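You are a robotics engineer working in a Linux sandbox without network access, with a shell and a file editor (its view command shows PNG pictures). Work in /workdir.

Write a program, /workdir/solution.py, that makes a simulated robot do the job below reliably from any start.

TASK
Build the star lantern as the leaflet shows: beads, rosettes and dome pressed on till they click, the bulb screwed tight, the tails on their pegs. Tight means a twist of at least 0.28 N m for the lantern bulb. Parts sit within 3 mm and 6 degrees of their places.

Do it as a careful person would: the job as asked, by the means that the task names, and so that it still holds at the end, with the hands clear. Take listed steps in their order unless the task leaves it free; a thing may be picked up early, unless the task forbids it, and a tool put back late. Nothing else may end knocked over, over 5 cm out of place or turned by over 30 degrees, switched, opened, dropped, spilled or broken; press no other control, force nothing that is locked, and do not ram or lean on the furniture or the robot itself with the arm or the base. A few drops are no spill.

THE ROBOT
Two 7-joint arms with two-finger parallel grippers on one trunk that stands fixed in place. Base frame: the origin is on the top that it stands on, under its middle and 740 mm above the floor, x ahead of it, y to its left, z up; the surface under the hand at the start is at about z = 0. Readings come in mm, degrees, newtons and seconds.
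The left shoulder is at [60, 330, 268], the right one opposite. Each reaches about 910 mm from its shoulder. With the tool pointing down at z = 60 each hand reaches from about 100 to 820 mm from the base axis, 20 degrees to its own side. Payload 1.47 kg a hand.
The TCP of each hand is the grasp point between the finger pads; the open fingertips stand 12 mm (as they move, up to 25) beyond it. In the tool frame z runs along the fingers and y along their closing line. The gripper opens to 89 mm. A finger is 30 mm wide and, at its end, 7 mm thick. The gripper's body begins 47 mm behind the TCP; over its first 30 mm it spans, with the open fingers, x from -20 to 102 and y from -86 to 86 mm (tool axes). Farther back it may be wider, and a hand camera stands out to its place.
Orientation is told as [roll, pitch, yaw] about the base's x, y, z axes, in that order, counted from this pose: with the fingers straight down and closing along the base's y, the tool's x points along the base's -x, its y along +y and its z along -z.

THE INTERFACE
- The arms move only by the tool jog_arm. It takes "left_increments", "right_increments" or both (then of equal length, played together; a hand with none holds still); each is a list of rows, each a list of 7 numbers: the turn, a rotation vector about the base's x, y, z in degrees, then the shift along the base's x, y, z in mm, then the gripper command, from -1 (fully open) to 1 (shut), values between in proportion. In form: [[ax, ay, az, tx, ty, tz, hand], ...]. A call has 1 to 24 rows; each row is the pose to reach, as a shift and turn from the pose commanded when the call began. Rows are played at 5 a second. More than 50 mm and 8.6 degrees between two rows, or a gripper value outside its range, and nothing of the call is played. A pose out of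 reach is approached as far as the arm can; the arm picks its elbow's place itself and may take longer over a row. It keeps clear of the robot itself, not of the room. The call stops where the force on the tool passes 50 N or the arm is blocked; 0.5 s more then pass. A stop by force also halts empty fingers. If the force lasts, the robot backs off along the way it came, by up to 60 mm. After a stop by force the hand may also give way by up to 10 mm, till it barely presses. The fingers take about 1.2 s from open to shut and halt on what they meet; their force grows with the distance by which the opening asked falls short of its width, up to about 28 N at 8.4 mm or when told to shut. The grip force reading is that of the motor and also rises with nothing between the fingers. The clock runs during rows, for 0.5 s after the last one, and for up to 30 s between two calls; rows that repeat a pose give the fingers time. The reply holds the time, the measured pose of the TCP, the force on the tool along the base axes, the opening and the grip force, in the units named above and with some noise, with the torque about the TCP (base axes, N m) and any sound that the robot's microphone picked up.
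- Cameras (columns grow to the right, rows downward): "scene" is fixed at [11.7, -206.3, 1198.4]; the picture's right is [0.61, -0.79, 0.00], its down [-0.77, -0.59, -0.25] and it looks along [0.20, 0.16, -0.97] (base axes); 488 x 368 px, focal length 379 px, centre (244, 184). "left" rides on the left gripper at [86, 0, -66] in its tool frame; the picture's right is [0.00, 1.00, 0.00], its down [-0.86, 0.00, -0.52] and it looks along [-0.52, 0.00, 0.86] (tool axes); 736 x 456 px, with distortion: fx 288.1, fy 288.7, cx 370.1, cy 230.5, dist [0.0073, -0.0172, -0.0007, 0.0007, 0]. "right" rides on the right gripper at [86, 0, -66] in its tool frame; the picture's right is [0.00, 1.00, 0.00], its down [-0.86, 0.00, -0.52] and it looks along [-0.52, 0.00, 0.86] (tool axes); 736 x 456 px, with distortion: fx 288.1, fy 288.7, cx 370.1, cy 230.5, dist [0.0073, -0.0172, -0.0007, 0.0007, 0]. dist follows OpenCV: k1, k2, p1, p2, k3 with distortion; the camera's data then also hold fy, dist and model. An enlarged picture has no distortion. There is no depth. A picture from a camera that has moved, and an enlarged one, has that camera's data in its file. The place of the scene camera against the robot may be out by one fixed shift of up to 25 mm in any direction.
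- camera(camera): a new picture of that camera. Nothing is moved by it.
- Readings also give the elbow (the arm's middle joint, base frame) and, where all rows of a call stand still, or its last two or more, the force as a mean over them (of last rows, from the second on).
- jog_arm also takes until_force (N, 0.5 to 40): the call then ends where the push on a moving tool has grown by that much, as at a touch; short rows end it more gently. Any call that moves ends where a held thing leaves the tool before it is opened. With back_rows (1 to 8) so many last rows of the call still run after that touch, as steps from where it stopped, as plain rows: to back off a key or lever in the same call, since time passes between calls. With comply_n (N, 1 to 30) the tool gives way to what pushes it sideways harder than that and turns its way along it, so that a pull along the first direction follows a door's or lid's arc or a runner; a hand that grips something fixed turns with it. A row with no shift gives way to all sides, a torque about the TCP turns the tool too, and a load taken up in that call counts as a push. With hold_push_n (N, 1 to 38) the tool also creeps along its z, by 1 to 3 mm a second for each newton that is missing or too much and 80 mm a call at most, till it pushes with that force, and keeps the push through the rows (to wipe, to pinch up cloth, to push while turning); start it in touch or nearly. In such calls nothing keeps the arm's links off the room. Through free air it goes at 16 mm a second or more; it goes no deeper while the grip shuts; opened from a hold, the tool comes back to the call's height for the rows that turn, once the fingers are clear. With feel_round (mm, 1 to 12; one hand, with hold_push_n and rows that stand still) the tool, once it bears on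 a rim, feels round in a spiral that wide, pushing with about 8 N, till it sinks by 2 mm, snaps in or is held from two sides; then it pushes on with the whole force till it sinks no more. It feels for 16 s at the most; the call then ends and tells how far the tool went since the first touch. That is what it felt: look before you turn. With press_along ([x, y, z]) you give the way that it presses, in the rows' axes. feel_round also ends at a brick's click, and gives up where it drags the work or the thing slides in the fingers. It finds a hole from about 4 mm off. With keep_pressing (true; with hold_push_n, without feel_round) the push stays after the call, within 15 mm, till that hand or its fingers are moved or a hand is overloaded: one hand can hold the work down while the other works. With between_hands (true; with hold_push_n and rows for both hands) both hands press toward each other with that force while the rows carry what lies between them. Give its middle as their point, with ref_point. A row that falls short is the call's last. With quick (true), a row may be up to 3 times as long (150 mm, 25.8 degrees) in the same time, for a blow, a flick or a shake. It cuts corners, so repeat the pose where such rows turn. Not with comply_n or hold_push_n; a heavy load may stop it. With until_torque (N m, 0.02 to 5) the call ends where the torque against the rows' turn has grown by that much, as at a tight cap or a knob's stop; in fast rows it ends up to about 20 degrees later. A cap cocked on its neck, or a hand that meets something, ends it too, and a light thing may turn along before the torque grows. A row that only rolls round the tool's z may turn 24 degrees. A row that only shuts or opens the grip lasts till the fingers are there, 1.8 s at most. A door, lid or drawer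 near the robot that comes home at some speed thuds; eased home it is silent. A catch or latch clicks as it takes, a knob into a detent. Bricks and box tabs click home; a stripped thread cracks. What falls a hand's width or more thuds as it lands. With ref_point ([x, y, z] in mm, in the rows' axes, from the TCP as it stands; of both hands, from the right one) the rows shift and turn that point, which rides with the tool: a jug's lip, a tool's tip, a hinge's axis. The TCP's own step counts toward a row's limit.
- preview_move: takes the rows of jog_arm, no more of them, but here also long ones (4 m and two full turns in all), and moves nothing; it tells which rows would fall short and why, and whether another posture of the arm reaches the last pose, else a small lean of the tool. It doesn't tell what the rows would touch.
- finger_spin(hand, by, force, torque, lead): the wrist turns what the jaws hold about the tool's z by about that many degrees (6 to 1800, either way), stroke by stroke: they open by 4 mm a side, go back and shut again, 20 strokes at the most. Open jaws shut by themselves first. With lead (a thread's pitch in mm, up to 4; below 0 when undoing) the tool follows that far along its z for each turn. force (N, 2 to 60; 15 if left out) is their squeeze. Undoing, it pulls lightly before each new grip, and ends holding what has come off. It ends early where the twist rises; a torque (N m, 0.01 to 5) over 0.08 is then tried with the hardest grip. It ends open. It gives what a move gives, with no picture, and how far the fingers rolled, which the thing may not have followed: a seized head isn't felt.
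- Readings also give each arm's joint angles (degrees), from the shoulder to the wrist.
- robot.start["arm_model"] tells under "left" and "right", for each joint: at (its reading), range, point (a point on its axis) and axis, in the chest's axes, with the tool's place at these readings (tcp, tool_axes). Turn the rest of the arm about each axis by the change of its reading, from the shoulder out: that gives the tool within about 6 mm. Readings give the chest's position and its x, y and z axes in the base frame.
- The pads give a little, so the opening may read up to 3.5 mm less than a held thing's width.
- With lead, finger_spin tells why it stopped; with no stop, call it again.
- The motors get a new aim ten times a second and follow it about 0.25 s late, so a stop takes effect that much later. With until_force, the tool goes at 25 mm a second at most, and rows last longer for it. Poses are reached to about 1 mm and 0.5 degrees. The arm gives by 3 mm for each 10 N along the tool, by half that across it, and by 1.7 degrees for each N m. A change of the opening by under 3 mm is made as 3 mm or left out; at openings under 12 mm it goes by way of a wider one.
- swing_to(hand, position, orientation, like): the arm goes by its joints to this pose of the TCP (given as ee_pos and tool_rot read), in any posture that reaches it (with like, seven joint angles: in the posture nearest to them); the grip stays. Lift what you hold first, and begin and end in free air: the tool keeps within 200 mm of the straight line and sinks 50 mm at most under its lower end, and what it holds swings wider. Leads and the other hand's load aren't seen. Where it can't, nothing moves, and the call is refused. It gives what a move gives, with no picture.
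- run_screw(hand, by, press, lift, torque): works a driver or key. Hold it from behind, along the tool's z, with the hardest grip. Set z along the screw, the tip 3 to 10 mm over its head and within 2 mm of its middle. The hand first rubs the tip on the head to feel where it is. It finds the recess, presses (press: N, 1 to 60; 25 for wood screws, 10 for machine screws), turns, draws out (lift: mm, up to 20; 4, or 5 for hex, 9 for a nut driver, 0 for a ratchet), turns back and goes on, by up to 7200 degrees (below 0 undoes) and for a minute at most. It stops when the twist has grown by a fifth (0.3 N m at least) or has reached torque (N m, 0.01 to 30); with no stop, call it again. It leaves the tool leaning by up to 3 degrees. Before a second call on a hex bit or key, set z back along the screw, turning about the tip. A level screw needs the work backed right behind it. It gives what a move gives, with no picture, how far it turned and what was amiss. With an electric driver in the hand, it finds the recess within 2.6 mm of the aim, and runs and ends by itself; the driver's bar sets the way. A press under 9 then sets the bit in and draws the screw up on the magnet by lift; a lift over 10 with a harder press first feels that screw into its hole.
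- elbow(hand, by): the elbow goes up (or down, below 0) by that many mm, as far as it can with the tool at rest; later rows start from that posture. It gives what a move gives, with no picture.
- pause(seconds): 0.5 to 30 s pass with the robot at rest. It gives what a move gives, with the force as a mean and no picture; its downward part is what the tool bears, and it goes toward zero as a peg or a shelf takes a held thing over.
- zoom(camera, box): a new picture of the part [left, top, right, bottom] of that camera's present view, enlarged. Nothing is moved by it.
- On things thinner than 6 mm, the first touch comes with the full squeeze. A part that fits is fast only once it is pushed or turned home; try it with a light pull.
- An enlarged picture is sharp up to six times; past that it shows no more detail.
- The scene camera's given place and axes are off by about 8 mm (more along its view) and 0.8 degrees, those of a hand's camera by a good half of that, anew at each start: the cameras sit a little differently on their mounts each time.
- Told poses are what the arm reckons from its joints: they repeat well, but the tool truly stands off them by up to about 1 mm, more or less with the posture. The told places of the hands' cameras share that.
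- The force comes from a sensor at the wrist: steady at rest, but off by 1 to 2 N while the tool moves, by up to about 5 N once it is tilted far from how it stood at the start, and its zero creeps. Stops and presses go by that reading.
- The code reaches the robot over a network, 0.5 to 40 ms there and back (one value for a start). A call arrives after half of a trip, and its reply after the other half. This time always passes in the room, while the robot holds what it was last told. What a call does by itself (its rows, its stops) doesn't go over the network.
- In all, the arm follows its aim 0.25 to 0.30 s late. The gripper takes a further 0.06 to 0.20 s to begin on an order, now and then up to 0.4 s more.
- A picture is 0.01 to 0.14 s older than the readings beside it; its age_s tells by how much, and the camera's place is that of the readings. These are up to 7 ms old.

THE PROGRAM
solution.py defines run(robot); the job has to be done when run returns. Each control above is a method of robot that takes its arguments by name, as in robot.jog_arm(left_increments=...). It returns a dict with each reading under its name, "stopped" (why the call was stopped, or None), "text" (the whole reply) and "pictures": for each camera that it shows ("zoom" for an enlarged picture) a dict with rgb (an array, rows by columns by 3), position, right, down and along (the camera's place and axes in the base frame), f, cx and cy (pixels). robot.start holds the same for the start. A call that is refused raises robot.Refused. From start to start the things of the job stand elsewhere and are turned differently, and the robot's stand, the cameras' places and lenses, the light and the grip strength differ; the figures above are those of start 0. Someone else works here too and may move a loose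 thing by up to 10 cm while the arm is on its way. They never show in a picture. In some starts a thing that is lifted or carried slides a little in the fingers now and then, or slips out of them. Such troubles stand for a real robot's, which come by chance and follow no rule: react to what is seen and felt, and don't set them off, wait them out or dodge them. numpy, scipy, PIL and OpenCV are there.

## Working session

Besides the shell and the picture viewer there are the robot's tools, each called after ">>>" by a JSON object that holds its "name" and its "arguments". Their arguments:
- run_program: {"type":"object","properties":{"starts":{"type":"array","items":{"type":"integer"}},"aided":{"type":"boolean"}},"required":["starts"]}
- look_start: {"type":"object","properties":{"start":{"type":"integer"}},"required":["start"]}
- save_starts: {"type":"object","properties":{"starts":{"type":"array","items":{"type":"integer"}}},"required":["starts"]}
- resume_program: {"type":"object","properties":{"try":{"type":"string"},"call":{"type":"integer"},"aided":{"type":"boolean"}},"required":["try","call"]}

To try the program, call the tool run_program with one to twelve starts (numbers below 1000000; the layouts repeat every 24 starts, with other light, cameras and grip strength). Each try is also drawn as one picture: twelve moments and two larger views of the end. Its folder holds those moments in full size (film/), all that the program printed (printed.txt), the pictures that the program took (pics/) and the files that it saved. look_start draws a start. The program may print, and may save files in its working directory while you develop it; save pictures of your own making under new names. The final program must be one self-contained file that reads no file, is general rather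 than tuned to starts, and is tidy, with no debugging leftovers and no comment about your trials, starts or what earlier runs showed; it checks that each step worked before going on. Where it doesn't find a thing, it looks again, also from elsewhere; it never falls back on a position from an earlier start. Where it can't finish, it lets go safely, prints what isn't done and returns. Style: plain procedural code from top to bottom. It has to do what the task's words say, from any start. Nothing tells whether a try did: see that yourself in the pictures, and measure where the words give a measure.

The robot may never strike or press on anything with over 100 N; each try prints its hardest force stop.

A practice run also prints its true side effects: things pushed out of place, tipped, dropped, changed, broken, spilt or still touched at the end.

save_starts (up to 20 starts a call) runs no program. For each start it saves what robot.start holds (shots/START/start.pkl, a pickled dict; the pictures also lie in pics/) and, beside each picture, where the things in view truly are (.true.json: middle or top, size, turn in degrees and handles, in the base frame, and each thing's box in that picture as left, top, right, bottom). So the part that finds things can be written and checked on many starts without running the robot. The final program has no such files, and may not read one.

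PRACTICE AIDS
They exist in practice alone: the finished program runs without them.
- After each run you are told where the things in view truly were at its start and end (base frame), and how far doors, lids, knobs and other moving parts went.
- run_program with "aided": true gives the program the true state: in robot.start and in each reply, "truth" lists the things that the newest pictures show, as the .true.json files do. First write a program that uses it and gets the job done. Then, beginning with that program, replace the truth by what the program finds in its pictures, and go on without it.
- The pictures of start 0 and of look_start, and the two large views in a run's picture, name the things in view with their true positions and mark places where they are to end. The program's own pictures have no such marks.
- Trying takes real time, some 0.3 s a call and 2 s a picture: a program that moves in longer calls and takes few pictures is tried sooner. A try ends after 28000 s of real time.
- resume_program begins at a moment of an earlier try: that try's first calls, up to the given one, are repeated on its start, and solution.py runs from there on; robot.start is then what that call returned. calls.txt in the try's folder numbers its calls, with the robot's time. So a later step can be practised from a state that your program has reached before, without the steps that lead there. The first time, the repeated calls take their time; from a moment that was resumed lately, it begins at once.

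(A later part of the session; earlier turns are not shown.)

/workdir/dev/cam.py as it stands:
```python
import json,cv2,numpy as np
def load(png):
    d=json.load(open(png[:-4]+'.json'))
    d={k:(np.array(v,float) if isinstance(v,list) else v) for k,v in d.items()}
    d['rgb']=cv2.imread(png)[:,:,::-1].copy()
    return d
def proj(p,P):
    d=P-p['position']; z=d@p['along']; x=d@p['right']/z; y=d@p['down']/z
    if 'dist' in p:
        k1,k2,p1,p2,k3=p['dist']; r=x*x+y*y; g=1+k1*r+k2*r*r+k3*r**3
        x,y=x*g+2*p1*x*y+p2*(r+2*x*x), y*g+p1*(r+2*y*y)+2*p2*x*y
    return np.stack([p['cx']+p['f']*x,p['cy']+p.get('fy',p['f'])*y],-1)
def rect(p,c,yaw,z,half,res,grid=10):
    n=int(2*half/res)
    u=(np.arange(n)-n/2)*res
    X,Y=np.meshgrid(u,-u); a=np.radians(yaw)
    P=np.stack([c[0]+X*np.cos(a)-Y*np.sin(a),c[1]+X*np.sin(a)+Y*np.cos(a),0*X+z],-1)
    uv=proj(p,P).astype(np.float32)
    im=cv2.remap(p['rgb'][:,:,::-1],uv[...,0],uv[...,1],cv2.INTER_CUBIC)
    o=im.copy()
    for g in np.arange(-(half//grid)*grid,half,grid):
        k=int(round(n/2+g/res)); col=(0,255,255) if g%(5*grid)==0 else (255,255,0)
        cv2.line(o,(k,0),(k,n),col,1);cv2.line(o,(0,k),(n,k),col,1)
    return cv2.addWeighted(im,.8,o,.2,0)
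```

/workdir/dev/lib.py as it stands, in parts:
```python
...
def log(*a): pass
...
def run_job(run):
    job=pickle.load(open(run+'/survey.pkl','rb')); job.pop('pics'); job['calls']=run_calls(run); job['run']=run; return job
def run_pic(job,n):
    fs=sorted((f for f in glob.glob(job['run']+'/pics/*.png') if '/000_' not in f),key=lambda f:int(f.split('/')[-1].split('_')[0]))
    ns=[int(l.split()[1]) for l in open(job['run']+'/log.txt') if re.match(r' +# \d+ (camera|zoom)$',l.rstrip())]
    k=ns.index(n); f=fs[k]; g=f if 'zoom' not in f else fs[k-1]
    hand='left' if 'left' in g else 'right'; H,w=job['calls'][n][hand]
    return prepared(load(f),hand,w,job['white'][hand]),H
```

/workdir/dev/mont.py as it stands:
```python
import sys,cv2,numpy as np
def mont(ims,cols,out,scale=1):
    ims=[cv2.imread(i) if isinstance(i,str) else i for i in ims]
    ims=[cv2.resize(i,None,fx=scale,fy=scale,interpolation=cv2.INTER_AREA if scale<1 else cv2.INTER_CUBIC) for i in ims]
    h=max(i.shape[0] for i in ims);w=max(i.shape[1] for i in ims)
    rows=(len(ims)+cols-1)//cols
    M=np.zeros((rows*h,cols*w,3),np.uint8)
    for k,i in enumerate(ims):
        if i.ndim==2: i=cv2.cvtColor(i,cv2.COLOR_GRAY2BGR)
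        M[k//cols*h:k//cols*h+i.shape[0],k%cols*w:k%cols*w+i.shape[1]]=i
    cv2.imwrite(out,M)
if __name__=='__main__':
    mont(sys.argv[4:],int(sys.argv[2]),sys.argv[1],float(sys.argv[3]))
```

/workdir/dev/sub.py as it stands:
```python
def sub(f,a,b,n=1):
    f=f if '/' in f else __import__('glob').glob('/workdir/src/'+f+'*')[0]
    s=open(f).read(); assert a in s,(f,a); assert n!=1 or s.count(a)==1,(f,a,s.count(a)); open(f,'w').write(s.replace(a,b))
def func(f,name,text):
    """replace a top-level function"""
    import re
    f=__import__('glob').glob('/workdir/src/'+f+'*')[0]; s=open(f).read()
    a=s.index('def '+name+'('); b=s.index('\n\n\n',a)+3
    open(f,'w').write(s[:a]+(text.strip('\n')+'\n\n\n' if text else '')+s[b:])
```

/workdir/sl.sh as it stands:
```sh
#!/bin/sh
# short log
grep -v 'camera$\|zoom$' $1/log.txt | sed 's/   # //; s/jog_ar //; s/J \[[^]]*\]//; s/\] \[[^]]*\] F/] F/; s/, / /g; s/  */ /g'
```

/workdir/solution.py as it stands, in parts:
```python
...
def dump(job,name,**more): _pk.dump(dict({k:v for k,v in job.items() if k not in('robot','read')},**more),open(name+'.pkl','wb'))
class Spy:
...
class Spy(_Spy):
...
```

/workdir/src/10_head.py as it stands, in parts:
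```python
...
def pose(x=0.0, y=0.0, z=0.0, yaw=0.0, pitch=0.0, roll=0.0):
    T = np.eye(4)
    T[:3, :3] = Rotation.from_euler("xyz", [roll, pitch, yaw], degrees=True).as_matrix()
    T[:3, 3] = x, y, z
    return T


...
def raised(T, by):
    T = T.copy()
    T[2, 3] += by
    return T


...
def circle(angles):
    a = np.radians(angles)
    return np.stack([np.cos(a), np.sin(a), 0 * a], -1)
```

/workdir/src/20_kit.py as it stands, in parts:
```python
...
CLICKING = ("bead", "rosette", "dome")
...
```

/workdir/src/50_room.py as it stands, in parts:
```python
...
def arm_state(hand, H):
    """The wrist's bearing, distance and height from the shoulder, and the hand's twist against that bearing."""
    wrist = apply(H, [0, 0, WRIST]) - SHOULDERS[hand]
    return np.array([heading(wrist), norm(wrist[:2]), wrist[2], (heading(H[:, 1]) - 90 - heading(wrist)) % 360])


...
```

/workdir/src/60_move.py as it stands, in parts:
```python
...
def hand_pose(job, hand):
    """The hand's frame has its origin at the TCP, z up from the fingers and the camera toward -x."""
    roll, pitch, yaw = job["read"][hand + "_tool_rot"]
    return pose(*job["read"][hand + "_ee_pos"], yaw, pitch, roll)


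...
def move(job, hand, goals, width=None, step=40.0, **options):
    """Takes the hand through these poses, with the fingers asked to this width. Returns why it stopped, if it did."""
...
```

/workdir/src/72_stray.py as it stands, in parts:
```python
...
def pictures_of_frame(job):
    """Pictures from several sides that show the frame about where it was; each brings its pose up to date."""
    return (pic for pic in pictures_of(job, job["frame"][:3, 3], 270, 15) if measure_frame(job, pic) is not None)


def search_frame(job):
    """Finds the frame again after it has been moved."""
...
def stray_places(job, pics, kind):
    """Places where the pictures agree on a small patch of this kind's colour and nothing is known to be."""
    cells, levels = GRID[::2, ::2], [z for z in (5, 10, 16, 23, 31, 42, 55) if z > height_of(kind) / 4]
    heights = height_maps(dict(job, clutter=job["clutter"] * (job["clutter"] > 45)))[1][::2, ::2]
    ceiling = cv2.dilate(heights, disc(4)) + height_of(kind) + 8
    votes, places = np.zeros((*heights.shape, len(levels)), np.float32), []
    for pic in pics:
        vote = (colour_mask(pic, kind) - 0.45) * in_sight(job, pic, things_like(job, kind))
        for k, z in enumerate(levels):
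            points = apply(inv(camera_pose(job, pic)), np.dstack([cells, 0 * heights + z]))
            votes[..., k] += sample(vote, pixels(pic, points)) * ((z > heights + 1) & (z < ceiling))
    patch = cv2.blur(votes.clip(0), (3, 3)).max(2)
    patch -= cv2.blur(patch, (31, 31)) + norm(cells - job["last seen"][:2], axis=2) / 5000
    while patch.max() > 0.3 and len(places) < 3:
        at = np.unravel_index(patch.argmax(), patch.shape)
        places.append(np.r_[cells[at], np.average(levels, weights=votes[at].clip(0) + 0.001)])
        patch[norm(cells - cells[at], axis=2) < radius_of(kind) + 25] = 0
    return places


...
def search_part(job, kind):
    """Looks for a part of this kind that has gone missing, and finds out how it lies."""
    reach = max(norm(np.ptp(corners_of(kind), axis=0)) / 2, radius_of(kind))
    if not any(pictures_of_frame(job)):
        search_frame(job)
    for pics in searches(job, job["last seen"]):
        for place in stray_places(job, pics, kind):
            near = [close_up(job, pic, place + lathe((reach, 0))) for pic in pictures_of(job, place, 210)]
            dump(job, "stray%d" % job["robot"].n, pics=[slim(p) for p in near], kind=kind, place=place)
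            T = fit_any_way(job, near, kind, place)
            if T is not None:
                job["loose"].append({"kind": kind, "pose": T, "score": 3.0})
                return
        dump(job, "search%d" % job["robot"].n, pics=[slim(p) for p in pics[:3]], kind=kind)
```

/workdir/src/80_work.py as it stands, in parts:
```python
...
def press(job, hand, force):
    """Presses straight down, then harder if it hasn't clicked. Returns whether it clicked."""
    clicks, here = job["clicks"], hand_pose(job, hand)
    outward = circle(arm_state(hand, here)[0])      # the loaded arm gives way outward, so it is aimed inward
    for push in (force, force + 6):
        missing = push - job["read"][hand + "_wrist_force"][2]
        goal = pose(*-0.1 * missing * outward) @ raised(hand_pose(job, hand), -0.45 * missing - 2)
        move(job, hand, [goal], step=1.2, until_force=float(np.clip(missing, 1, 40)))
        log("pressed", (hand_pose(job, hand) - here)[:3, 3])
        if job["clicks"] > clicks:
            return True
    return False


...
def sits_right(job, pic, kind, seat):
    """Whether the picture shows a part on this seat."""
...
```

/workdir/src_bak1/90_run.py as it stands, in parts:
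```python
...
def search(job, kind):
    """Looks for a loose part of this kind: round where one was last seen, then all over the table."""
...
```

```bash
cd /workdir && ./sl.sh runs/036_start23 | awk '/^PLAN bulb/{f=1} f' | head -42 | cut -c1-230; grep -n 'limit' runs/036_start23/log.txt | cut -c1-260 | head; ls runs/036_start23/film
```

```text
PLAN bulb 0.57 right [ 331.96 -364.72] lean 0.0 0 seat 0 None
487 t943 r [230.3 -182.9 190.3] F [0.6 -0.1 0.0] Tz 0.0 w 39.6 0.1 stops so far: 2 the hardest at 50 N
488 t945 swing_ r [332.0 -364.9 190.5] F [0.6 -0.1 0.0] Tz -0.01 w 39.6 0.1 stops so far: 2 the hardest at 50 N
489 t946 r [332.1 -364.5 113.4] F [0.8 0.1 0.1] Tz -0.01 w 39.6 0.0 stops so far: 2 the hardest at 50 N
check bulb [-0.36 0.18 0. 0. -0. -0. ] 0.98 0.61
491 t948 r [331.9 -364.3 80.8] F [0.8 0.1 0.2] Tz 0.0 w 39.6 0.1 stops so far: 2 the hardest at 50 N
492 t950 r {'until_force': 6} [330.3 -364.4 43.1] F [0.9 0.1 0.0] Tz -0.01 w 39.6 0.0 stops so far: 2 the hardest at 50 N
493 t952 r [331.5 -364.9 43.9] F [1.0 0.0 0.2] Tz 0.0 w 26.9 27.9 stops so far: 2 the hardest at 50 N
DROP bulb
494 t956 r [266.9 -136.0 94.3] F [0.7 -0.1 -0.1] Tz 0.0 w 40.3 0.0 stops so far: 2 the hardest at 50 N
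495 t959 r [266.8 -136.0 144.3] F [0.8 0.1 -0.1] Tz -0.01 w 0.0 19.0 stops so far: 2 the hardest at 50 N
496 t960 r [266.8 -136.0 144.3] F [0.8 0.2 -0.2] Tz -0.01 w 0.0 19.2 stops so far: 2 the hardest at 50 N
497 t962 r [266.8 -136.1 204.5] F [0.7 0.1 0.1] Tz -0.01 w 0.0 18.8 stops so far: 2 the hardest at 50 N
498 t967 r [256.0 -124.4 194.7] F [0.8 0.2 0.0] Tz 0.0 w 88.8 0.1 stops so far: 2 the hardest at 50 N
frame [-0.02 0.07 0.18 -0.04 0. 0.02] 0.99
500 t969 swing_ r [273.1 -142.6 196.7] F [0.8 0.0 -0.1] Tz -0.02 w 88.8 0.0 stops so far: 2 the hardest at 50 N
502 t973 r [273.2 -129.3 197.4] F [0.8 -0.1 0.4] Tz -0.01 w 88.8 0.0 stops so far: 2 the hardest at 50 N
504 t976 r [259.8 -129.6 196.9] F [0.8 -0.1 0.1] Tz -0.01 w 88.8 0.0 stops so far: 2 the hardest at 50 N
506 t980 swing_ r [172.7 -639.9 329.8] F [0.9 -0.4 0.2] Tz 0.0 w 88.8 0.1 stops so far: 2 the hardest at 50 N
507 t984 swing_ l [215.8 -92.0 189.5] F [0.2 0.3 0.1] Tz 0.01 w 88.8 0.1 stops so far: 2 the hardest at 50 N
508 t986 l [188.4 -227.0 161.6] F [0.0 0.5 0.0] Tz 0.03 w 88.8 0.0 left hand out of reach approached as far as the arm can: row 7 (row 7: the arm would meet the other arm; short by 23.0 mm and 3.0 degrees) | stops so far: 2 the ha
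509 t987 l [186.8 -227.2 162.3] F [0.0 0.5 -0.2] Tz 0.03 w 88.8 0.1 left hand out of reach approached as far as the arm can: row 2 (row 2: the arm would meet the other arm; short by 13.0 mm and 6.0 degrees) | stops so far: 2 the h
510 t988 l [174.1 -209.2 161.7] F [0.3 0.1 0.2] Tz 0.01 w 88.8 0.1 left hand out of reach approached as far as the arm can: row 3 (row 3: the arm would meet the other arm; short by 13.0 mm and 3.0 degrees) | stops so far: 2 the ha
511 t991 l [123.1 -7.7 153.1] F [0.0 0.2 0.0] Tz 0.01 w 88.8 0.1 stops so far: 2 the hardest at 50 N
514 t993 l [212.5 44.7 190.3] F [0.6 0.1 -0.1] Tz 0.0 w 88.8 0.0 stops so far: 2 the hardest at 50 N
515 t996 swing_ l [172.3 640.0 329.5] F [0.4 0.5 0.1] Tz 0.01 w 88.8 0.0 stops so far: 2 the hardest at 50 N
516 t999 swing_ r [289.6 -158.5 263.1] F [0.3 -0.1 -0.2] Tz -0.02 w 88.8 0.1 stops so far: 2 the hardest at 50 N
518 t1003 r [291.4 -113.5 262.5] F [0.5 -0.2 0.0] Tz -0.01 w 88.8 0.1 stops so far: 2 the hardest at 50 N
520 t1006 r [242.7 -112.5 263.2] F [0.5 0.1 0.0] Tz -0.02 w 88.8 0.2 stops so far: 2 the hardest at 50 N
522 t1010 swing_ r [172.5 -640.4 329.7] F [0.8 -0.1 0.0] Tz 0.0 w 88.8 0.1 stops so far: 2 the hardest at 50 N
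523 t1014 swing_ l [213.5 -93.5 190.0] F [0.4 0.5 -0.3] Tz 0.0 w 88.8 0.0 stops so far: 2 the hardest at 50 N
524 t1016 l [189.1 -225.4 166.8] F [0.4 0.4 0.2] Tz 0.02 w 88.8 0.1 left hand out of reach approached as far as the arm can: row 6 (row 6: the arm would meet the other arm; short by 5.0 mm and 1.0 degrees) | stops so far: 2 the ha
525 t1017 l [189.0 -224.9 166.6] F [0.3 0.5 -0.1] Tz 0.02 w 88.8 0.0 left hand out of reach approached as far as the arm can: row 2 (row 2: the arm would meet the other arm; short by 13.0 mm and 6.0 degrees) | stops so far: 2 the 
526 t1018 l [175.9 -206.5 165.4] F [0.3 0.3 0.1] Tz 0.02 w 88.8 0.1 left hand out of reach approached as far as the arm can: row 2 (row 2: the arm would meet the other arm; short by 8.0 mm and 1.0 degrees) | stops so far: 2 the ha
527 t1021 l [108.5 13.2 148.5] F [-0.4 0.2 -0.2] Tz 0.04 w 88.8 0.1 stops so far: 2 the hardest at 50 N
530 t1023 l [180.3 87.4 190.4] F [0.2 0.3 0.1] Tz 0.01 w 88.8 0.1 stops so far: 2 the hardest at 50 N
531 t1027 swing_ l [59.6 669.9 330.1] F [0.6 0.4 -0.1] Tz 0.0 w 88.8 0.1 stops so far: 2 the hardest at 50 N
533 t1030 l [60.8 899.5 329.9] F [0.5 0.7 0.3] Tz 0.05 w 88.8 0.1 stops so far: 2 the hardest at 50 N
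535 t1032 l [61.0 769.1 330.0] F [0.2 0.4 0.0] Tz 0.0 w 88.8 0.1 stops so far: 2 the hardest at 50 N
536 t1034 swing_ l [369.3 641.2 329.9] F [0.5 0.3 0.1] Tz 0.0 w 88.8 0.1 stops so far: 2 the hardest at 50 N
537 t1037 l [464.4 732.8 330.2] F [0.5 1.2 -0.2] Tz -0.03 w 88.8 0.0 stops so far: 2 the hardest at 50 N
539 t1040 l [300.3 570.4 329.8] F [0.4 0.5 0.0] Tz 0.01 w 88.8 0.2 stops so far: 2 the hardest at 50 N
465:   # 366 t733 jog_ar r {'until_force': 23.1} [167.0, -159.7, 41.1] [-0.1, -6.9, -165.8] F [0.9, -0.4, 0.7] Tz -0.01 w 18.5 28.1 J [ 32 -30  30  31] stops so far: 1, the hardest at 50 N | stopped in row 8: the force on the tool passed its limit at 50 N (the
467:   # 367 t734 jog_ar r {'until_force': 29.3} [167.9, -158.9, 40.8] [0.0, -6.5, -165.8] F [0.3, -0.6, 1.6] Tz 0.0 w 18.5 28.3 J [ 32 -29  30  31] stops so far: 2, the hardest at 50 N | stopped in row 7: the force on the tool passed its limit at 50 N (the re
00_0s.png
01_48s.png
02_94s.png
03_188s.png
04_271s.png
05_429s.png
06_590s.png
07_856s.png
08_1010s.png
09_1249s.png
10_1463s.png
11_1759s.png
```

View /workdir/runs/036_start23/film.png

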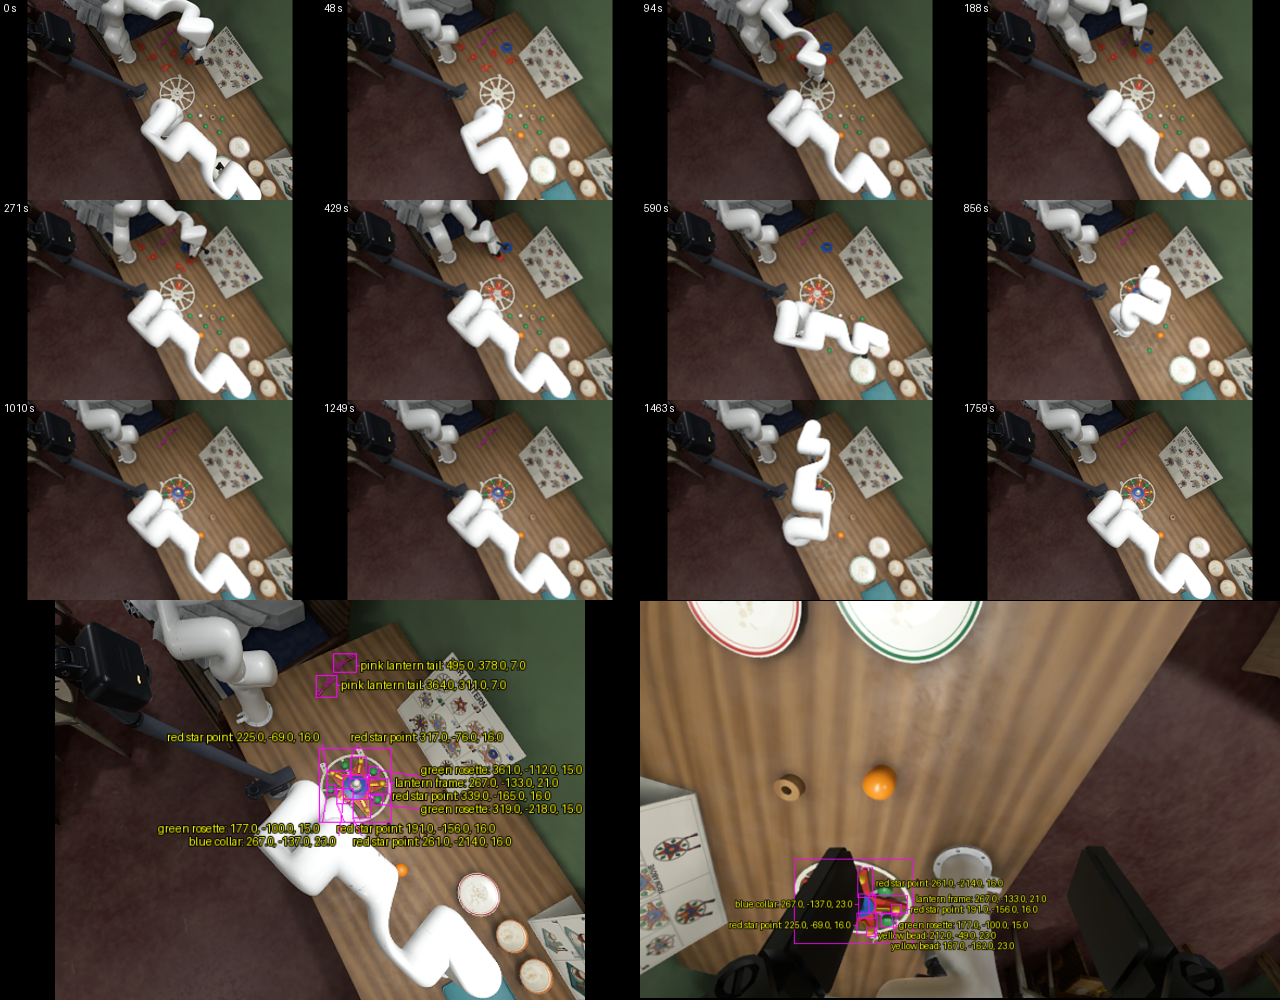

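```bash
cd /workdir && ./sl.sh runs/036_start23 | awk '/^35[5-9] /{f=1} f' | head -30 | cut -c1-330; cd dev; cat > /tmp/d.py <<'E'
import sys; sys.path.insert(0,'/workdir/dev')
from lib import *
import lib
lib.log=lambda *a: print(*[np.round(x,2) if not isinstance(x,str) else x for x in a]) if a[0]=='sits' else 0
ims=[]
for r,ns in (('036_start23',(499,501,503,505)),('036_start21',None),('036_start3',None),('036_start9',None)):
    job=run_job('/workdir/runs/'+r); j2=pickle.load(open('/workdir/runs/%s/after_rosette.pkl'%r,'rb')); job.update(j2)
    ns=ns or [n for n,c in job['calls'].items() if n>j2['call'] and any(l.startswith('frame') for l in c['lines'])][:1]
    for n in ns:
        pic,H=run_pic(job,n); print(r,n,sits_right(job,pic,'bulb',0))
        if n in(499,503): ims.append(pic['rgb'][100:350,240:500,::-1])
job=run_job('/workdir/runs/036_start23'); n=max(n for n,c in job['calls'].items() if n<366 and any(l.startswith('frame') for l in c['lines']))
ims.append(cv2.resize(run_pic(job,n)[0]['rgb'][:,130:600,::-1],(260,250)))
mont(ims,3,'/workdir/pics/a.png',1.5)
E
python3 /tmp/d.py
```

```text
355 t713 swing_ r [255.6 -441.5 190.0] F [0.7 -0.1 0.2] Tz 0.0 w 30.7 0.2 
356 t715 r [221.1 -421.4 98.8] F [0.7 0.0 0.0] Tz 0.01 w 30.7 0.1 
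check bead [ 1.12 0.21 0. -0. -0. -0. ] 0.96 0.98
358 t716 r [223.1 -421.5 53.6] F [0.5 0.0 0.2] Tz 0.0 w 30.7 0.1 
359 t718 r {'until_force': 6} [222.2 -421.9 28.9] F [0.7 0.0 0.3] Tz 0.01 w 30.7 0.0 
360 t720 r [222.1 -421.9 28.9] F [0.5 -0.1 0.3] Tz 0.01 w 18.5 27.7 
361 t725 r [188.7 -190.7 71.7] F [0.7 -0.3 0.1] Tz 0.0 w 18.5 27.8 
362 t727 r [165.9 -162.2 61.2] F [0.5 -0.3 0.3] Tz 0.0 w 18.5 28.2 
frame [-0.07 0.04 0.18 -0.03 0.01 0.01] 1.0
held bead [-0.1 0.02 -0.12] tilt 0.11 0.95
365 t731 r {'until_force': 4} [165.9 -160.7 41.9] F [0.4 -0.4 0.9] Tz 0.0 w 18.5 27.9 stopped in row 17: FORCE
touch [-0.18 0.79 -1.26]
366 t733 r {'until_force': 23.1} [167.0 -159.7 41.1] F [0.9 -0.4 0.7] Tz -0.01 w 18.5 28.1 stops so far: 1 the hardest at 50 N | stopped in row 8: the force on the tool passed its limit at 50 N (the readings are from after the stop)
pressed [ 1.1 1. -0.8]
367 t734 r {'until_force': 29.3} [167.9 -158.9 40.8] F [0.3 -0.6 1.6] Tz 0.0 w 18.5 28.3 stops so far: 2 the hardest at 50 N | stopped in row 7: the force on the tool passed its limit at 50 N (the readings are from after the stop)
pressed [ 2. 1.8 -1.1]
368 t735 r [168.2 -158.4 60.9] F [0.7 -0.1 0.1] Tz 0.0 w 18.5 27.6 stops so far: 2 the hardest at 50 N
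369 t737 r [165.4 -161.7 61.7] F [0.5 -0.2 0.4] Tz 0.0 w 18.5 27.4 stops so far: 2 the hardest at 50 N
frame [-2.28 -1.68 0.28 -0.02 0.01 -0.47] 1.0
held bead [ 1.64 -0.03 1.36] tilt 0.26 0.87
372 t738 r [170.0 -158.1 59.2] F [0.6 -0.3 0.3] Tz 0.0 w 18.5 28.3 stops so far: 2 the hardest at 50 N
frame [-0.02 -0.14 0.23 -0.03 -0.01 -0.02] 1.0
held bead [-0.5 0.12 0.63] tilt 0.08 0.86
375 t741 r {'until_force': 4} [168.8 -159.0 46.4] F [0.8 -0.1 0.3] Tz -0.01 w 18.5 28.2 stops so far: 2 the hardest at 50 N | stopped in row 11: FORCE
touch [-0.25 -0.39 5.26]
376 t742 r {'until_force': 8} [169.1 -158.5 42.1] F [0.2 -0.6 1.5] Tz 0.0 w 18.5 28.0 stops so far: 2 the hardest at 50 N | stopped in row 6: FORCE
touch [0.05 0.11 0.96]
377 t744 r {'until_force': 22.5} [168.9 -159.1 41.1] F [0.8 0.1 1.6] Tz 0.01 w 18.5 27.7 stops so far: 2 the hardest at 50 N | stopped in row 7: FORCE
pressed [-0.2 -0.6 -1. ]
378 t747 r {'until_force': 28.4} [168.6 -159.0 41.8] F [0.0 -1.4 6.1] Tz -0.01 w 18.5 28.1 stops so far: 2 the hardest at 50 N | stopped in row 10: FORCE
sits bulb 0 [ 0.56 -0.35 -0.    0.    0.    0.  ] 0.86 0.99
036_start23 499 True
sits bulb 0 [ 0.93 -0.61 -0.    0.   -0.   -0.  ] 0.79 0.98
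036_start23 501 True
sits bulb 0 [ 0.65  0.77  0.   -0.   -0.   -0.  ] 0.91 0.95
036_start23 503 True
sits bulb 0 [-0.97  0.54  0.   -0.   -0.   -0.  ] 0.92 0.93
036_start23 505 True
sits bulb 0 [-5.61  4.99  0.   -0.   -0.   -0.  ] 0.88 1.0
036_start21 608 False
sits bulb 0 [ 5.09  1.41  0.    0.   -0.   -0.  ] 0.5 0.92
036_start3 508 False
sits bulb 0 [-2.87  5.12  0.   -0.   -0.   -0.  ] 0.46 0.98
036_start9 631 False
```

View /workdir/pics/a.png

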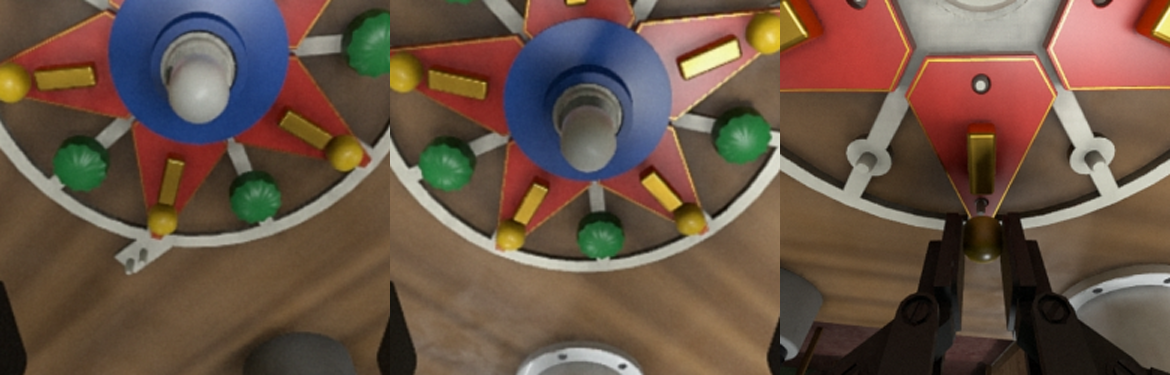

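```bash
cd /workdir/dev && cat > t51.py <<'E'
# stiffness seen in presses against reach
from lib import *
rows=[]
for f in glob.glob('/workdir/runs/03[4-9]_*/log.txt')+glob.glob('/workdir/runs/04*/log.txt'):
    L=open(f).read().split('\n'); kind=None
    for i,l in enumerate(L):
        if l.startswith('PLAN'): kind=l.split()[1]
        if l.startswith('pressed') and L[i-2].startswith('touch'):
            m=re.match(r" +# (\d+) t\d+ \S+ (l|r) \{'until_force': ([\d.]+)\} \[([-\d., ]+)\] \[([-\d., ]+)\] F",L[i-1]); r=re.search(r'stopped in row (\d+)',L[i-1])
            p,a=eval(m.group(4)),eval(m.group(5)); H=pose(*p,*a[::-1]); out=arm_state({'l':'left','r':'right'}[m.group(2)],H)[1]
            F=float(m.group(3)); tr=.45*F+2; n=int(np.hypot(tr,.1*F)/1.2)+1; t=float(re.findall(r'-?\d+\.\d*',L[i-2])[2]); d=float(re.findall(r'-?\d+\.\d*',l)[2])
            rows.append((kind,out,int(r.group(1)) if r else 99,t,d,'snap' in L[i-1],'limit' in L[i-1]))
for k in CLICKING:
    for a,b in ((0,230),(230,260),(260,300),(300,350),(350,420),(420,900)):
        s=[r[2:] for r in rows if r[0]==k and a<=r[1]<b]
        if s: s=np.array(s,float); print(k,a,len(s),'row',np.percentile(s[:,0],[0,50,100]),'touch',np.percentile(s[:,1],[0,50,100]),'sank',np.median(s[:,2]),'snap',s[:,3].sum(),'limit',s[:,4].sum())
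E
python3 t51.py; cd ..; ./sl.sh runs/036_start23 | awk '/^378 /{f=1} f' | head -24 | cut -c1-150 | sed 's/stops so far.*N//'; grep -h -B1 '^touch' runs/03[46]*/log.txt | grep -c snap
```

```text
bead 0 9 row [ 7. 10. 12.] touch [-1.26  1.39  1.92] sank -2.2 snap 7.0 limit 1.0
bead 230 13 row [ 7. 10. 12.] touch [1.2  1.72 2.05] sank -2.6 snap 13.0 limit 0.0
bead 260 18 row [ 7.  11.5 99. ] touch [1.34 1.7  2.04] sank -3.1500000000000004 snap 18.0 limit 0.0
bead 300 20 row [ 9. 12. 99.] touch [1.55 1.79 2.29] sank -3.4 snap 20.0 limit 0.0
bead 350 32 row [ 9. 99. 99.] touch [1.38 1.8  2.48] sank -2.95 snap 32.0 limit 0.0
bead 420 27 row [12. 99. 99.] touch [1.17 1.81 2.31] sank -2.2 snap 27.0 limit 0.0
rosette 0 8 row [ 9. 11. 99.] touch [1.08 2.28 2.78] sank -3.4 snap 8.0 limit 0.0
rosette 230 15 row [ 8. 10. 99.] touch [0.32 2.37 2.81] sank -2.3 snap 13.0 limit 0.0
rosette 260 25 row [ 9. 11. 99.] touch [1.16 2.21 2.81] sank -3.2 snap 25.0 limit 0.0
rosette 300 17 row [10. 12. 99.] touch [1.79 2.22 2.75] sank -3.3 snap 17.0 limit 0.0
rosette 350 33 row [ 8. 12. 99.] touch [1.03 2.06 2.9 ] sank -2.8 snap 30.0 limit 0.0
rosette 420 21 row [10. 99. 99.] touch [1.31 2.18 2.99] sank -2.2 snap 20.0 limit 0.0
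dome 230 1 row [99. 99. 99.] touch [1.43 1.43 1.43] sank -4.3 snap 1.0 limit 0.0
dome 260 1 row [99. 99. 99.] touch [1.49 1.49 1.49] sank -4.1 snap 1.0 limit 0.0
dome 300 9 row [99. 99. 99.] touch [1.43 1.69 1.94] sank -4.1 snap 9.0 limit 0.0
dome 350 6 row [99. 99. 99.] touch [1.41 1.44 1.72] sank -3.3499999999999996 snap 6.0 limit 0.0
dome 420 3 row [99. 99. 99.] touch [1.62 1.84 1.85] sank -3.4 snap 2.0 limit 0.0
378 t747 r {'until_force': 28.4} [168.6 -159.0 41.8] F [0.0 -1.4 6.1] Tz -0.01 w 18.5 28.1  | stopped in row 10: FO
pressed [-0.5 -0.5 -0.3]
379 t748 r [168.2 -160.2 58.2] F [0.7 0.0 -0.1] Tz -0.01 w 18.5 28.1 
380 t749 r [168.6 -158.8 58.8] F [0.6 -0.1 0.4] Tz -0.01 w 18.5 28.0 
frame [-0.2 0.73 0.61 -0.02 -0.01 0.41] 1.0
held bead [-0.03 -0.17 0.34] tilt 0.57 0.9
383 t752 r {'until_force': 4} [169.4 -159.6 48.3] F [0.8 0.0 0.2] Tz 0.01 w 18.5 27.4  | stopped in row 10: FORCE
touch [0.28 0.7 7.1 ]
384 t753 r {'until_force': 8} [169.5 -159.5 48.3] F [0.1 -1.3 3.6] Tz 0.01 w 18.5 28.6  | stopped in row 3: FORCE
touch [0.38 0.8 7.1 ]
385 t756 r {'until_force': 4} [167.8 -160.5 41.9] F [0.8 -0.1 0.5] Tz -0.01 w 18.5 27.5  | stopped in row 14: FORCE
touch [-1.32 -0.2 0.7 ]
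386 t759 r {'until_force': 23.5} [168.2 -160.8 41.1] F [0.7 -0.2 0.4] Tz 0.0 w 18.5 27.7 heard: snap |  | stopped i
pressed [ 0.4 -0.3 -0.8]
387 t760 r [168.3 -160.9 41.1] F [0.7 -0.1 0.1] Tz 0.0 w 30.5 0.0 
388 t762 r [167.7 -161.5 100.4] F [0.9 -0.3 0.1] Tz -0.01 w 30.5 0.0 
frame [ 0.19 0.52 0.33 -0.01 -0.01 -0.02] 0.99
sits bead 4 [-0.04 -0.08 0. -0. 0. 0. ] 0.77 0.79
PLAN collar 3.38 left [526.29 186.67] lean 0.0 0 seat 0 None
390 t765 r [198.6 -152.6 190.1] F [0.8 -0.3 -0.1] Tz -0.01 w 88.8 0.1 
391 t767 swing_ r [172.4 -640.1 329.6] F [0.8 -0.2 0.0] Tz 0.0 w 88.8 0.0 
392 t770 swing_ l [490.3 197.5 189.7] F [0.3 0.1 0.2] Tz 0.01 w 88.3 0.0 
393 t772 l [526.0 186.9 98.2] F [0.6 0.2 0.1] Tz 0.01 w 62.4 0.1 
check collar [-0.71 -2.43 0. -0. -0. 0. ] 1.0 0.83
0
```

```bash
cd /workdir && cat > /tmp/e.py <<'E'
import sys; sys.path.insert(0,'/workdir/dev')
from sub import *
sub('72','''    if not any(pictures_of_frame(job)):
        search_frame(job)
''','''    if not any(pictures_of_frame(job)):
        search_frame(job)
    if kind == "bulb" and sum(sits_right(job, pic, kind, 0) for pic in pictures_of_frame(job)) > 1:
        job["seated"].append((kind, 0))     # it has dropped into its socket
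        return
''')
sub('72','(5, 10, 16, 23, 31, 42, 55)','(5, 10, 16, 23, 31, 42, 55, 66)')
sub('80','''    outward = circle(arm_state(hand, here)[0])      # the loaded arm gives way outward, so it is aimed inward
''','''    bearing, out = arm_state(hand, here)[:2]
''')
sub('80','''        goal = pose(*-0.1 * missing * outward) @ raised(hand_pose(job, hand), -0.45 * missing - 2)
        move(job, hand, [goal], step=1.2, until_force=float(np.clip(missing, 1, 40)))
''','''        # The loaded arm gives way outward, so it is aimed inward; drawn in it is stiff, so it goes more slowly.
        goal = pose(*-0.1 * missing * circle(bearing)) @ raised(hand_pose(job, hand), -0.45 * missing - 2)
        move(job, hand, [goal], step=np.clip(out / 330, 0.025 * push, 1.2), until_force=float(np.clip(missing, 1, 40)))
''')
E
python3 /tmp/e.py; cd dev; cat > /tmp/d.py <<'E'
import sys; sys.path.insert(0,'/workdir/dev')
from lib import *
import lib
lib.log=lambda *a: print(*[np.round(x,2) if not isinstance(x,str) else x for x in a[3:]],end=' ') if a[0]=='sits' else 0
for s in (20,21,18,15,3,7):
    r='036_start%d'%s
    job=run_job('/workdir/runs/'+r); j2=pickle.load(open('/workdir/runs/%s/after_rosette.pkl'%r,'rb')); job.update(j2)
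    d=[n for n,c in job['calls'].items() if 'DROP bulb' in c['lines']][0]
    n=[n for n,c in job['calls'].items() if n>d and any(l.startswith('frame') for l in c['lines'])][0]
    for m in (n,n+2,n+4):
        try: pic,H=run_pic(job,m)
        except ValueError: continue
        print(r,m,sits_right(job,pic,'bulb',0))
E
python3 /tmp/d.py
```

```text
[6.82 1.62 0.01 0.   0.   0.  ] 0.48 1.0 036_start20 651 False
[ 5.46  1.35  0.01 -0.    0.    0.  ] 0.66 0.85 036_start20 653 False
[-0.44  5.41 -0.    0.    0.   -0.  ] 0.46 0.82 036_start20 655 False
[-5.61  4.99  0.   -0.   -0.   -0.  ] 0.88 1.0 036_start21 608 False
[-6.45 -0.25  0.   -0.   -0.    0.  ] 0.38 0.26 036_start21 610 False
[-1.94  5.38  0.   -0.    0.   -0.  ] 0.44 0.42 036_start21 612 False
[ 4.66 -5.57  0.01  0.   -0.   -0.  ] 0.77 1.0 036_start18 580 False
[-4.33 -3.22  0.01  0.   -0.   -0.  ] 0.69 0.97 036_start15 429 False
[-4.98 -4.24  0.01  0.   -0.    0.  ] 0.39 0.88 036_start15 431 False
[ 3.42 -4.13 -0.    0.   -0.   -0.  ] 0.47 0.86 036_start15 433 False
[ 5.09  1.41  0.    0.   -0.   -0.  ] 0.5 0.92 036_start3 508 False
[ 3.06  2.35 -0.   -0.    0.   -0.  ] 0.33 0.12 036_start3 510 False
[ 3.36  4.55 -0.   -0.    0.    0.  ] 0.34 0.35 036_start3 512 False
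[ 6.33  3.32  0.01 -0.    0.    0.  ] 0.81 1.0 036_start7 433 False
[-7.81  3.83 -0.03  0.   -0.    0.  ] 0.64 0.01 036_start7 435 False
[-3.43  0.3  -0.    0.   -0.    0.  ] 0.34 0.04 036_start7 437 False
```

```bash
cd /workdir && for s in 20 21 18 15 3 7 9; do python3 dev/rep.py runs/036_start$s | sed 's/chk([^)]*)//g; s/\[inspect.*//; s/bu[LR] c.*gap/BULB/; s/calib[^ ]* //; s/any@[0-9]*(z-\?[01] t[012] [^)]*)/ok/g; s/  */ /g' | cut -c1-1300; done
```

```text
036_start20 found20 min2.0 ...|@108 poL c7 held@119(.8 -.4 -2.9 t3 m.81) |@126 poL c18 DROP ok .+|@189 beR c3 STOP@197(SLIP) any@218(z16 t176 .88/.89) |@218 beR c104* held@229(.4 -.2 .2 t177 m.95) any@252(z16 t179 .93/.83) |@252 beR c94* held@262(-.0 .4 .4 t102 m.98) any@285(z15 t128 .96/.81) |@285 beL c79* held@297(.1 .3 -.6 t66 m.95) any@321(z10 t93 .95/.75) |@321 beL c21* held@333(.8 -.8 .3 t24 m.94) ok +|@372 beR c5 any@404(z0 t3 .96/.84) +++|@451 coR c3 ++|@495 roR c11 DROP any@524(z7 t3 .96/.70) |@524 roR c3* ok ++|@588 roR c21 DROP ok +|@638 BULB 1.01 .99] |@784 doR c4 DROP any@813(z65 t159 .86/.98) |@813 doR c87* held@824(-.3 .3 1.4 t78 m.97) any@847(z23 t85 .92/.82) |@847 doL c10* held@858(-1.7 .3 -3.4 t23 m.93) ok +|@896 taL c4 DROP ok .|@942 taL c8 DROP ok |@974 taR c7 
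036_start21 found20 min3.0 |@60 poR c3 t8.2 ....++|@170 beL c3 DROP any@204(z7 t2 .93/.87) |@204 beR c5* ok ++|@269 beR c29* +.|@317 roR c10 DROP any@347(z13 t47 .95/.83) |@347 roR c15* held@358(.0 .0 .0 t0 m.40) any@382(z1 t4 .95/.68) ++|@414 roR c10 DROP any@446(z4 t11 .94/.67) |@446 roL c1* any@483(z2 t5 .95/.67) ++|@515 roR c23 DROP any@544(z11 t34 .95/.85) |@544 roL c4* ok +|@594 BULB .98 .97] +.|@688 taL c4 
036_start18 found20 min2.7 .|@74 poR c3 STOP@83(SLIP) ok ..|@135 poR c3 held@147(-2.8 -.2 -6.5 t5 m.89) |@154 poL c18* .+|@201 beL c3 DROP any@235(z4 t31 .95/.87) |@235 beR c22* any@266(z-0 t4 .97/.84) ++|@297 beR c3 STOP@305(SLIP) any@330(z9 t88 .93/.84) |@330 beR c25* held@339(-.5 -.8 -.1 t24 m.97) ok ++|@395 coL c3 DROP ok .++++|@508 roR c41* DROP any@534(z0 t3 .96/.86 v1) |@534 roR c37* SHORT@542 +|@566 BULB .96 .97] |@650 doR c4 <snap> [shift tail [-18. 31.18] 1058.65 18.56] |@677 taL c5 DROP <thud> ok .|@723 taL c26* STOP@731(SLIP) ok |@754 taL c26* |@769 taR c16 
036_start15 found20 min2.8 ...|@105 poL c7 held@116(.8 -.0 -3.1 t3 m.88) |@120 poL c17* .+++|@198 beR c4 <snap> sit(.8 m.52 c.84) +.|@246 roR c10 held@258(1.3 .9 2.0 t1 m.75) t7.6 t7.6 <snap> +|@296 roR c11 DROP any@331(z3 t6 .92/.52) |@331 roR c13 t7.4 <snap> |@348 roR c28* +|@378 roR c27 held@388(1.2 .8 -.0 t3 m.63) t4.8 t4.7 t6.0 t6.0 held@407(.2 -.7 1.5 t3 m.70) t6.8 t6.6 <snap> |@414 BULB 1.05 .96] |@553 doR c4 DROP any@583(z27 t94 .84/.61) |@583 doR c28* held@594(1.3 .0 .9 t12 m.99) ok |@618 doR c4 <snap> [shift tail [-35.21 -7.48] 1268.0 7.71] |@643 taL c3 ok .|@684 taL c3 DROP ok |@716 taL c4 
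036_start3 found20 min3.0 ...|@106 poR c4 ok |@132 poL c3 DROP ok .|@176 poL c52* ok |@208 poL c22* .++|@270 beR c4 t6.0 <snap> +|@302 beR c27* +|@333 coR c3 DROP any@363(z8 t10 .98/.85) |@363 coL c1* ok .++++|@475 roR c11 held@486(.3 .3 -7.5 t1 m.80) <snap> |@494 BULB 1.0 .95] |@588 doR c10 DROP any@656(z23 t85 .97/1.00 v1) |@656 doR c77* held@668(.0 .0 .0 t30 m.40) ok +|@713 taL c4 ok |@745 taL c4 STOP@753(SLIP) ok .|@792 taL c14 DROP <thud> ok |@825 taR c13 held@837(-3.1 .5 3.0 t1 m.81) 
036_start7 found20 min2.5 ...|@107 poL c3 sit(.1 m.58 c.94) |@122 poL c21* .+++|@196 beR c6 any@224(z0 t3 .97/.84) ++.+++|@320 roL c11 DROP any@352(z7 t2 .95/.70) |@352 roL c3* ok ++|@419 BULB 1.2 .93] |@520 doR c4 DROP any@551(z34 t0 .78/.89) |@551 doR c3* ok +|@601 taL c4 DROP ok .|@650 taL c24* DROP ok |@683 taL c6 
036_start9 found20 min3.1 |@60 poR c3 DROP any@90(z16 t16 .87/.70) |@90 poR c10* ok .|@134 poL c3 ok ...|@212 poL c80* held@223(.0 .0 .0 t0 m.40) |@227 poR c12 [shift bead [7.31 3.25] 502.6 12.87] +++|@297 beR c4 <snap> |@313 beR c14 DROP any@348(z9 t93 .83/.76) |@348 beL c165* held@359(-.4 1.6 .2 t93 m.84) any@385(z9 t92 .93/.90) |@385 beR c15* held@395(.3 .9 -.0 t24 m.89) any@418(z-0 t4 .96/.83) |@418 beR c13 t7.5 t7.1 <snap> .+|@464 roR c11 DROP ok ++|@526 roR c17 t9.0 <snap> |@543 roR c39* DROP any@575(z24 t34 .93/.81) |@575 roL c4* ok +|@624 BULB 1.17 .96] +.|@805 taL c5 DROP ok |@837 taR c3 
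```

```bash
cd /workdir && grep -l refound runs/*/log.txt | head; cat > final.sh <<'E'
#!/bin/sh
# final build: the sources without logging
cd /workdir
cat src/*.py | grep -v '^ *log(\|^ *dump(\|: dump(job\|job\["robot"\].job = job' | sed 's/Spy(robot)/robot/' > solution.py
python3 -m py_compile solution.py && grep -n 'log(\|dump(\|Spy\|slim\|\]\.n\b' solution.py | grep -v 'np.log('
E
chmod +x final.sh; ./final.sh; wc solution.py; awk 'length>120{print FILENAME":"FNR": "length}' solution.py | wc -l; python3 -m pyflakes solution.py 2>&1 | head; awk 'length>120' solution.py
```

```text
runs/035_start15/log.txt
runs/035_start20/log.txt
 1710 11403 84526 solution.py
13
python3.13: No module named pyflakes
FRAME_BODIES += [lathe((3.5, z)) + r * circle(a + 72 * k) for k in range(5) for r, a, z in ((103, 90, 23), (97, 126, 15))]
                                      for step, inner, half in ((9, 127, 11), (36, 50, 5)) for angle in range(18, 378, step)]
    sections = [(0, 0), (7, 0), (7, 20), (0, 20)], [(0, 19), (14, 19), (14, 50), (0, 50)], [(0, 38), (22, 38), (60, 80), (0, 80)]
    return fit_part(job, pic, kind, guess, [reach, reach, 0, 0, 0, min(turn, reach)], [9, 9, 0.01, 0.01, 0.01, turn + 0.01])
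    """Brings the list of loose parts up to date: keeps the surest ones, as many as are needed besides the known ones."""
        loose += sorted((group for group in groups if group["score"] > 0.25), key=lambda group: -group["score"])[:wanted]
    """The pictures that show the frame well, each with the frame's pose in it; together they tell where its tabs are."""
    spots = [pose(*spot, 0, yaw) @ rest for spot in free_spots(maps, kind, job["frame"])[:30] for yaw in range(0, 360, 15)]
    options = [(stance_cost(job, maps, hand, raised(H, lift), points, 70) + cost + lift ** 2 / 2, hand, raised(H, lift), rest)
    """The best pose of the hand that has the held part at the goal; with a round part it may take any of these turns."""
    pic, leeway = close_up(job, pic, apply(guess, corners_of(kind))), [2, 1.5, 1.3, 0.5, 2, 0.01 if kind in ROUND else 1]
    """Looks at the lantern from several sides and frees the seats of parts that have come off. Returns whether none has."""
    return {"robot": robot, "read": robot.start, "clicks": 0, "slides": [], "frame": None, "frame lost": False, "loose": [],
```

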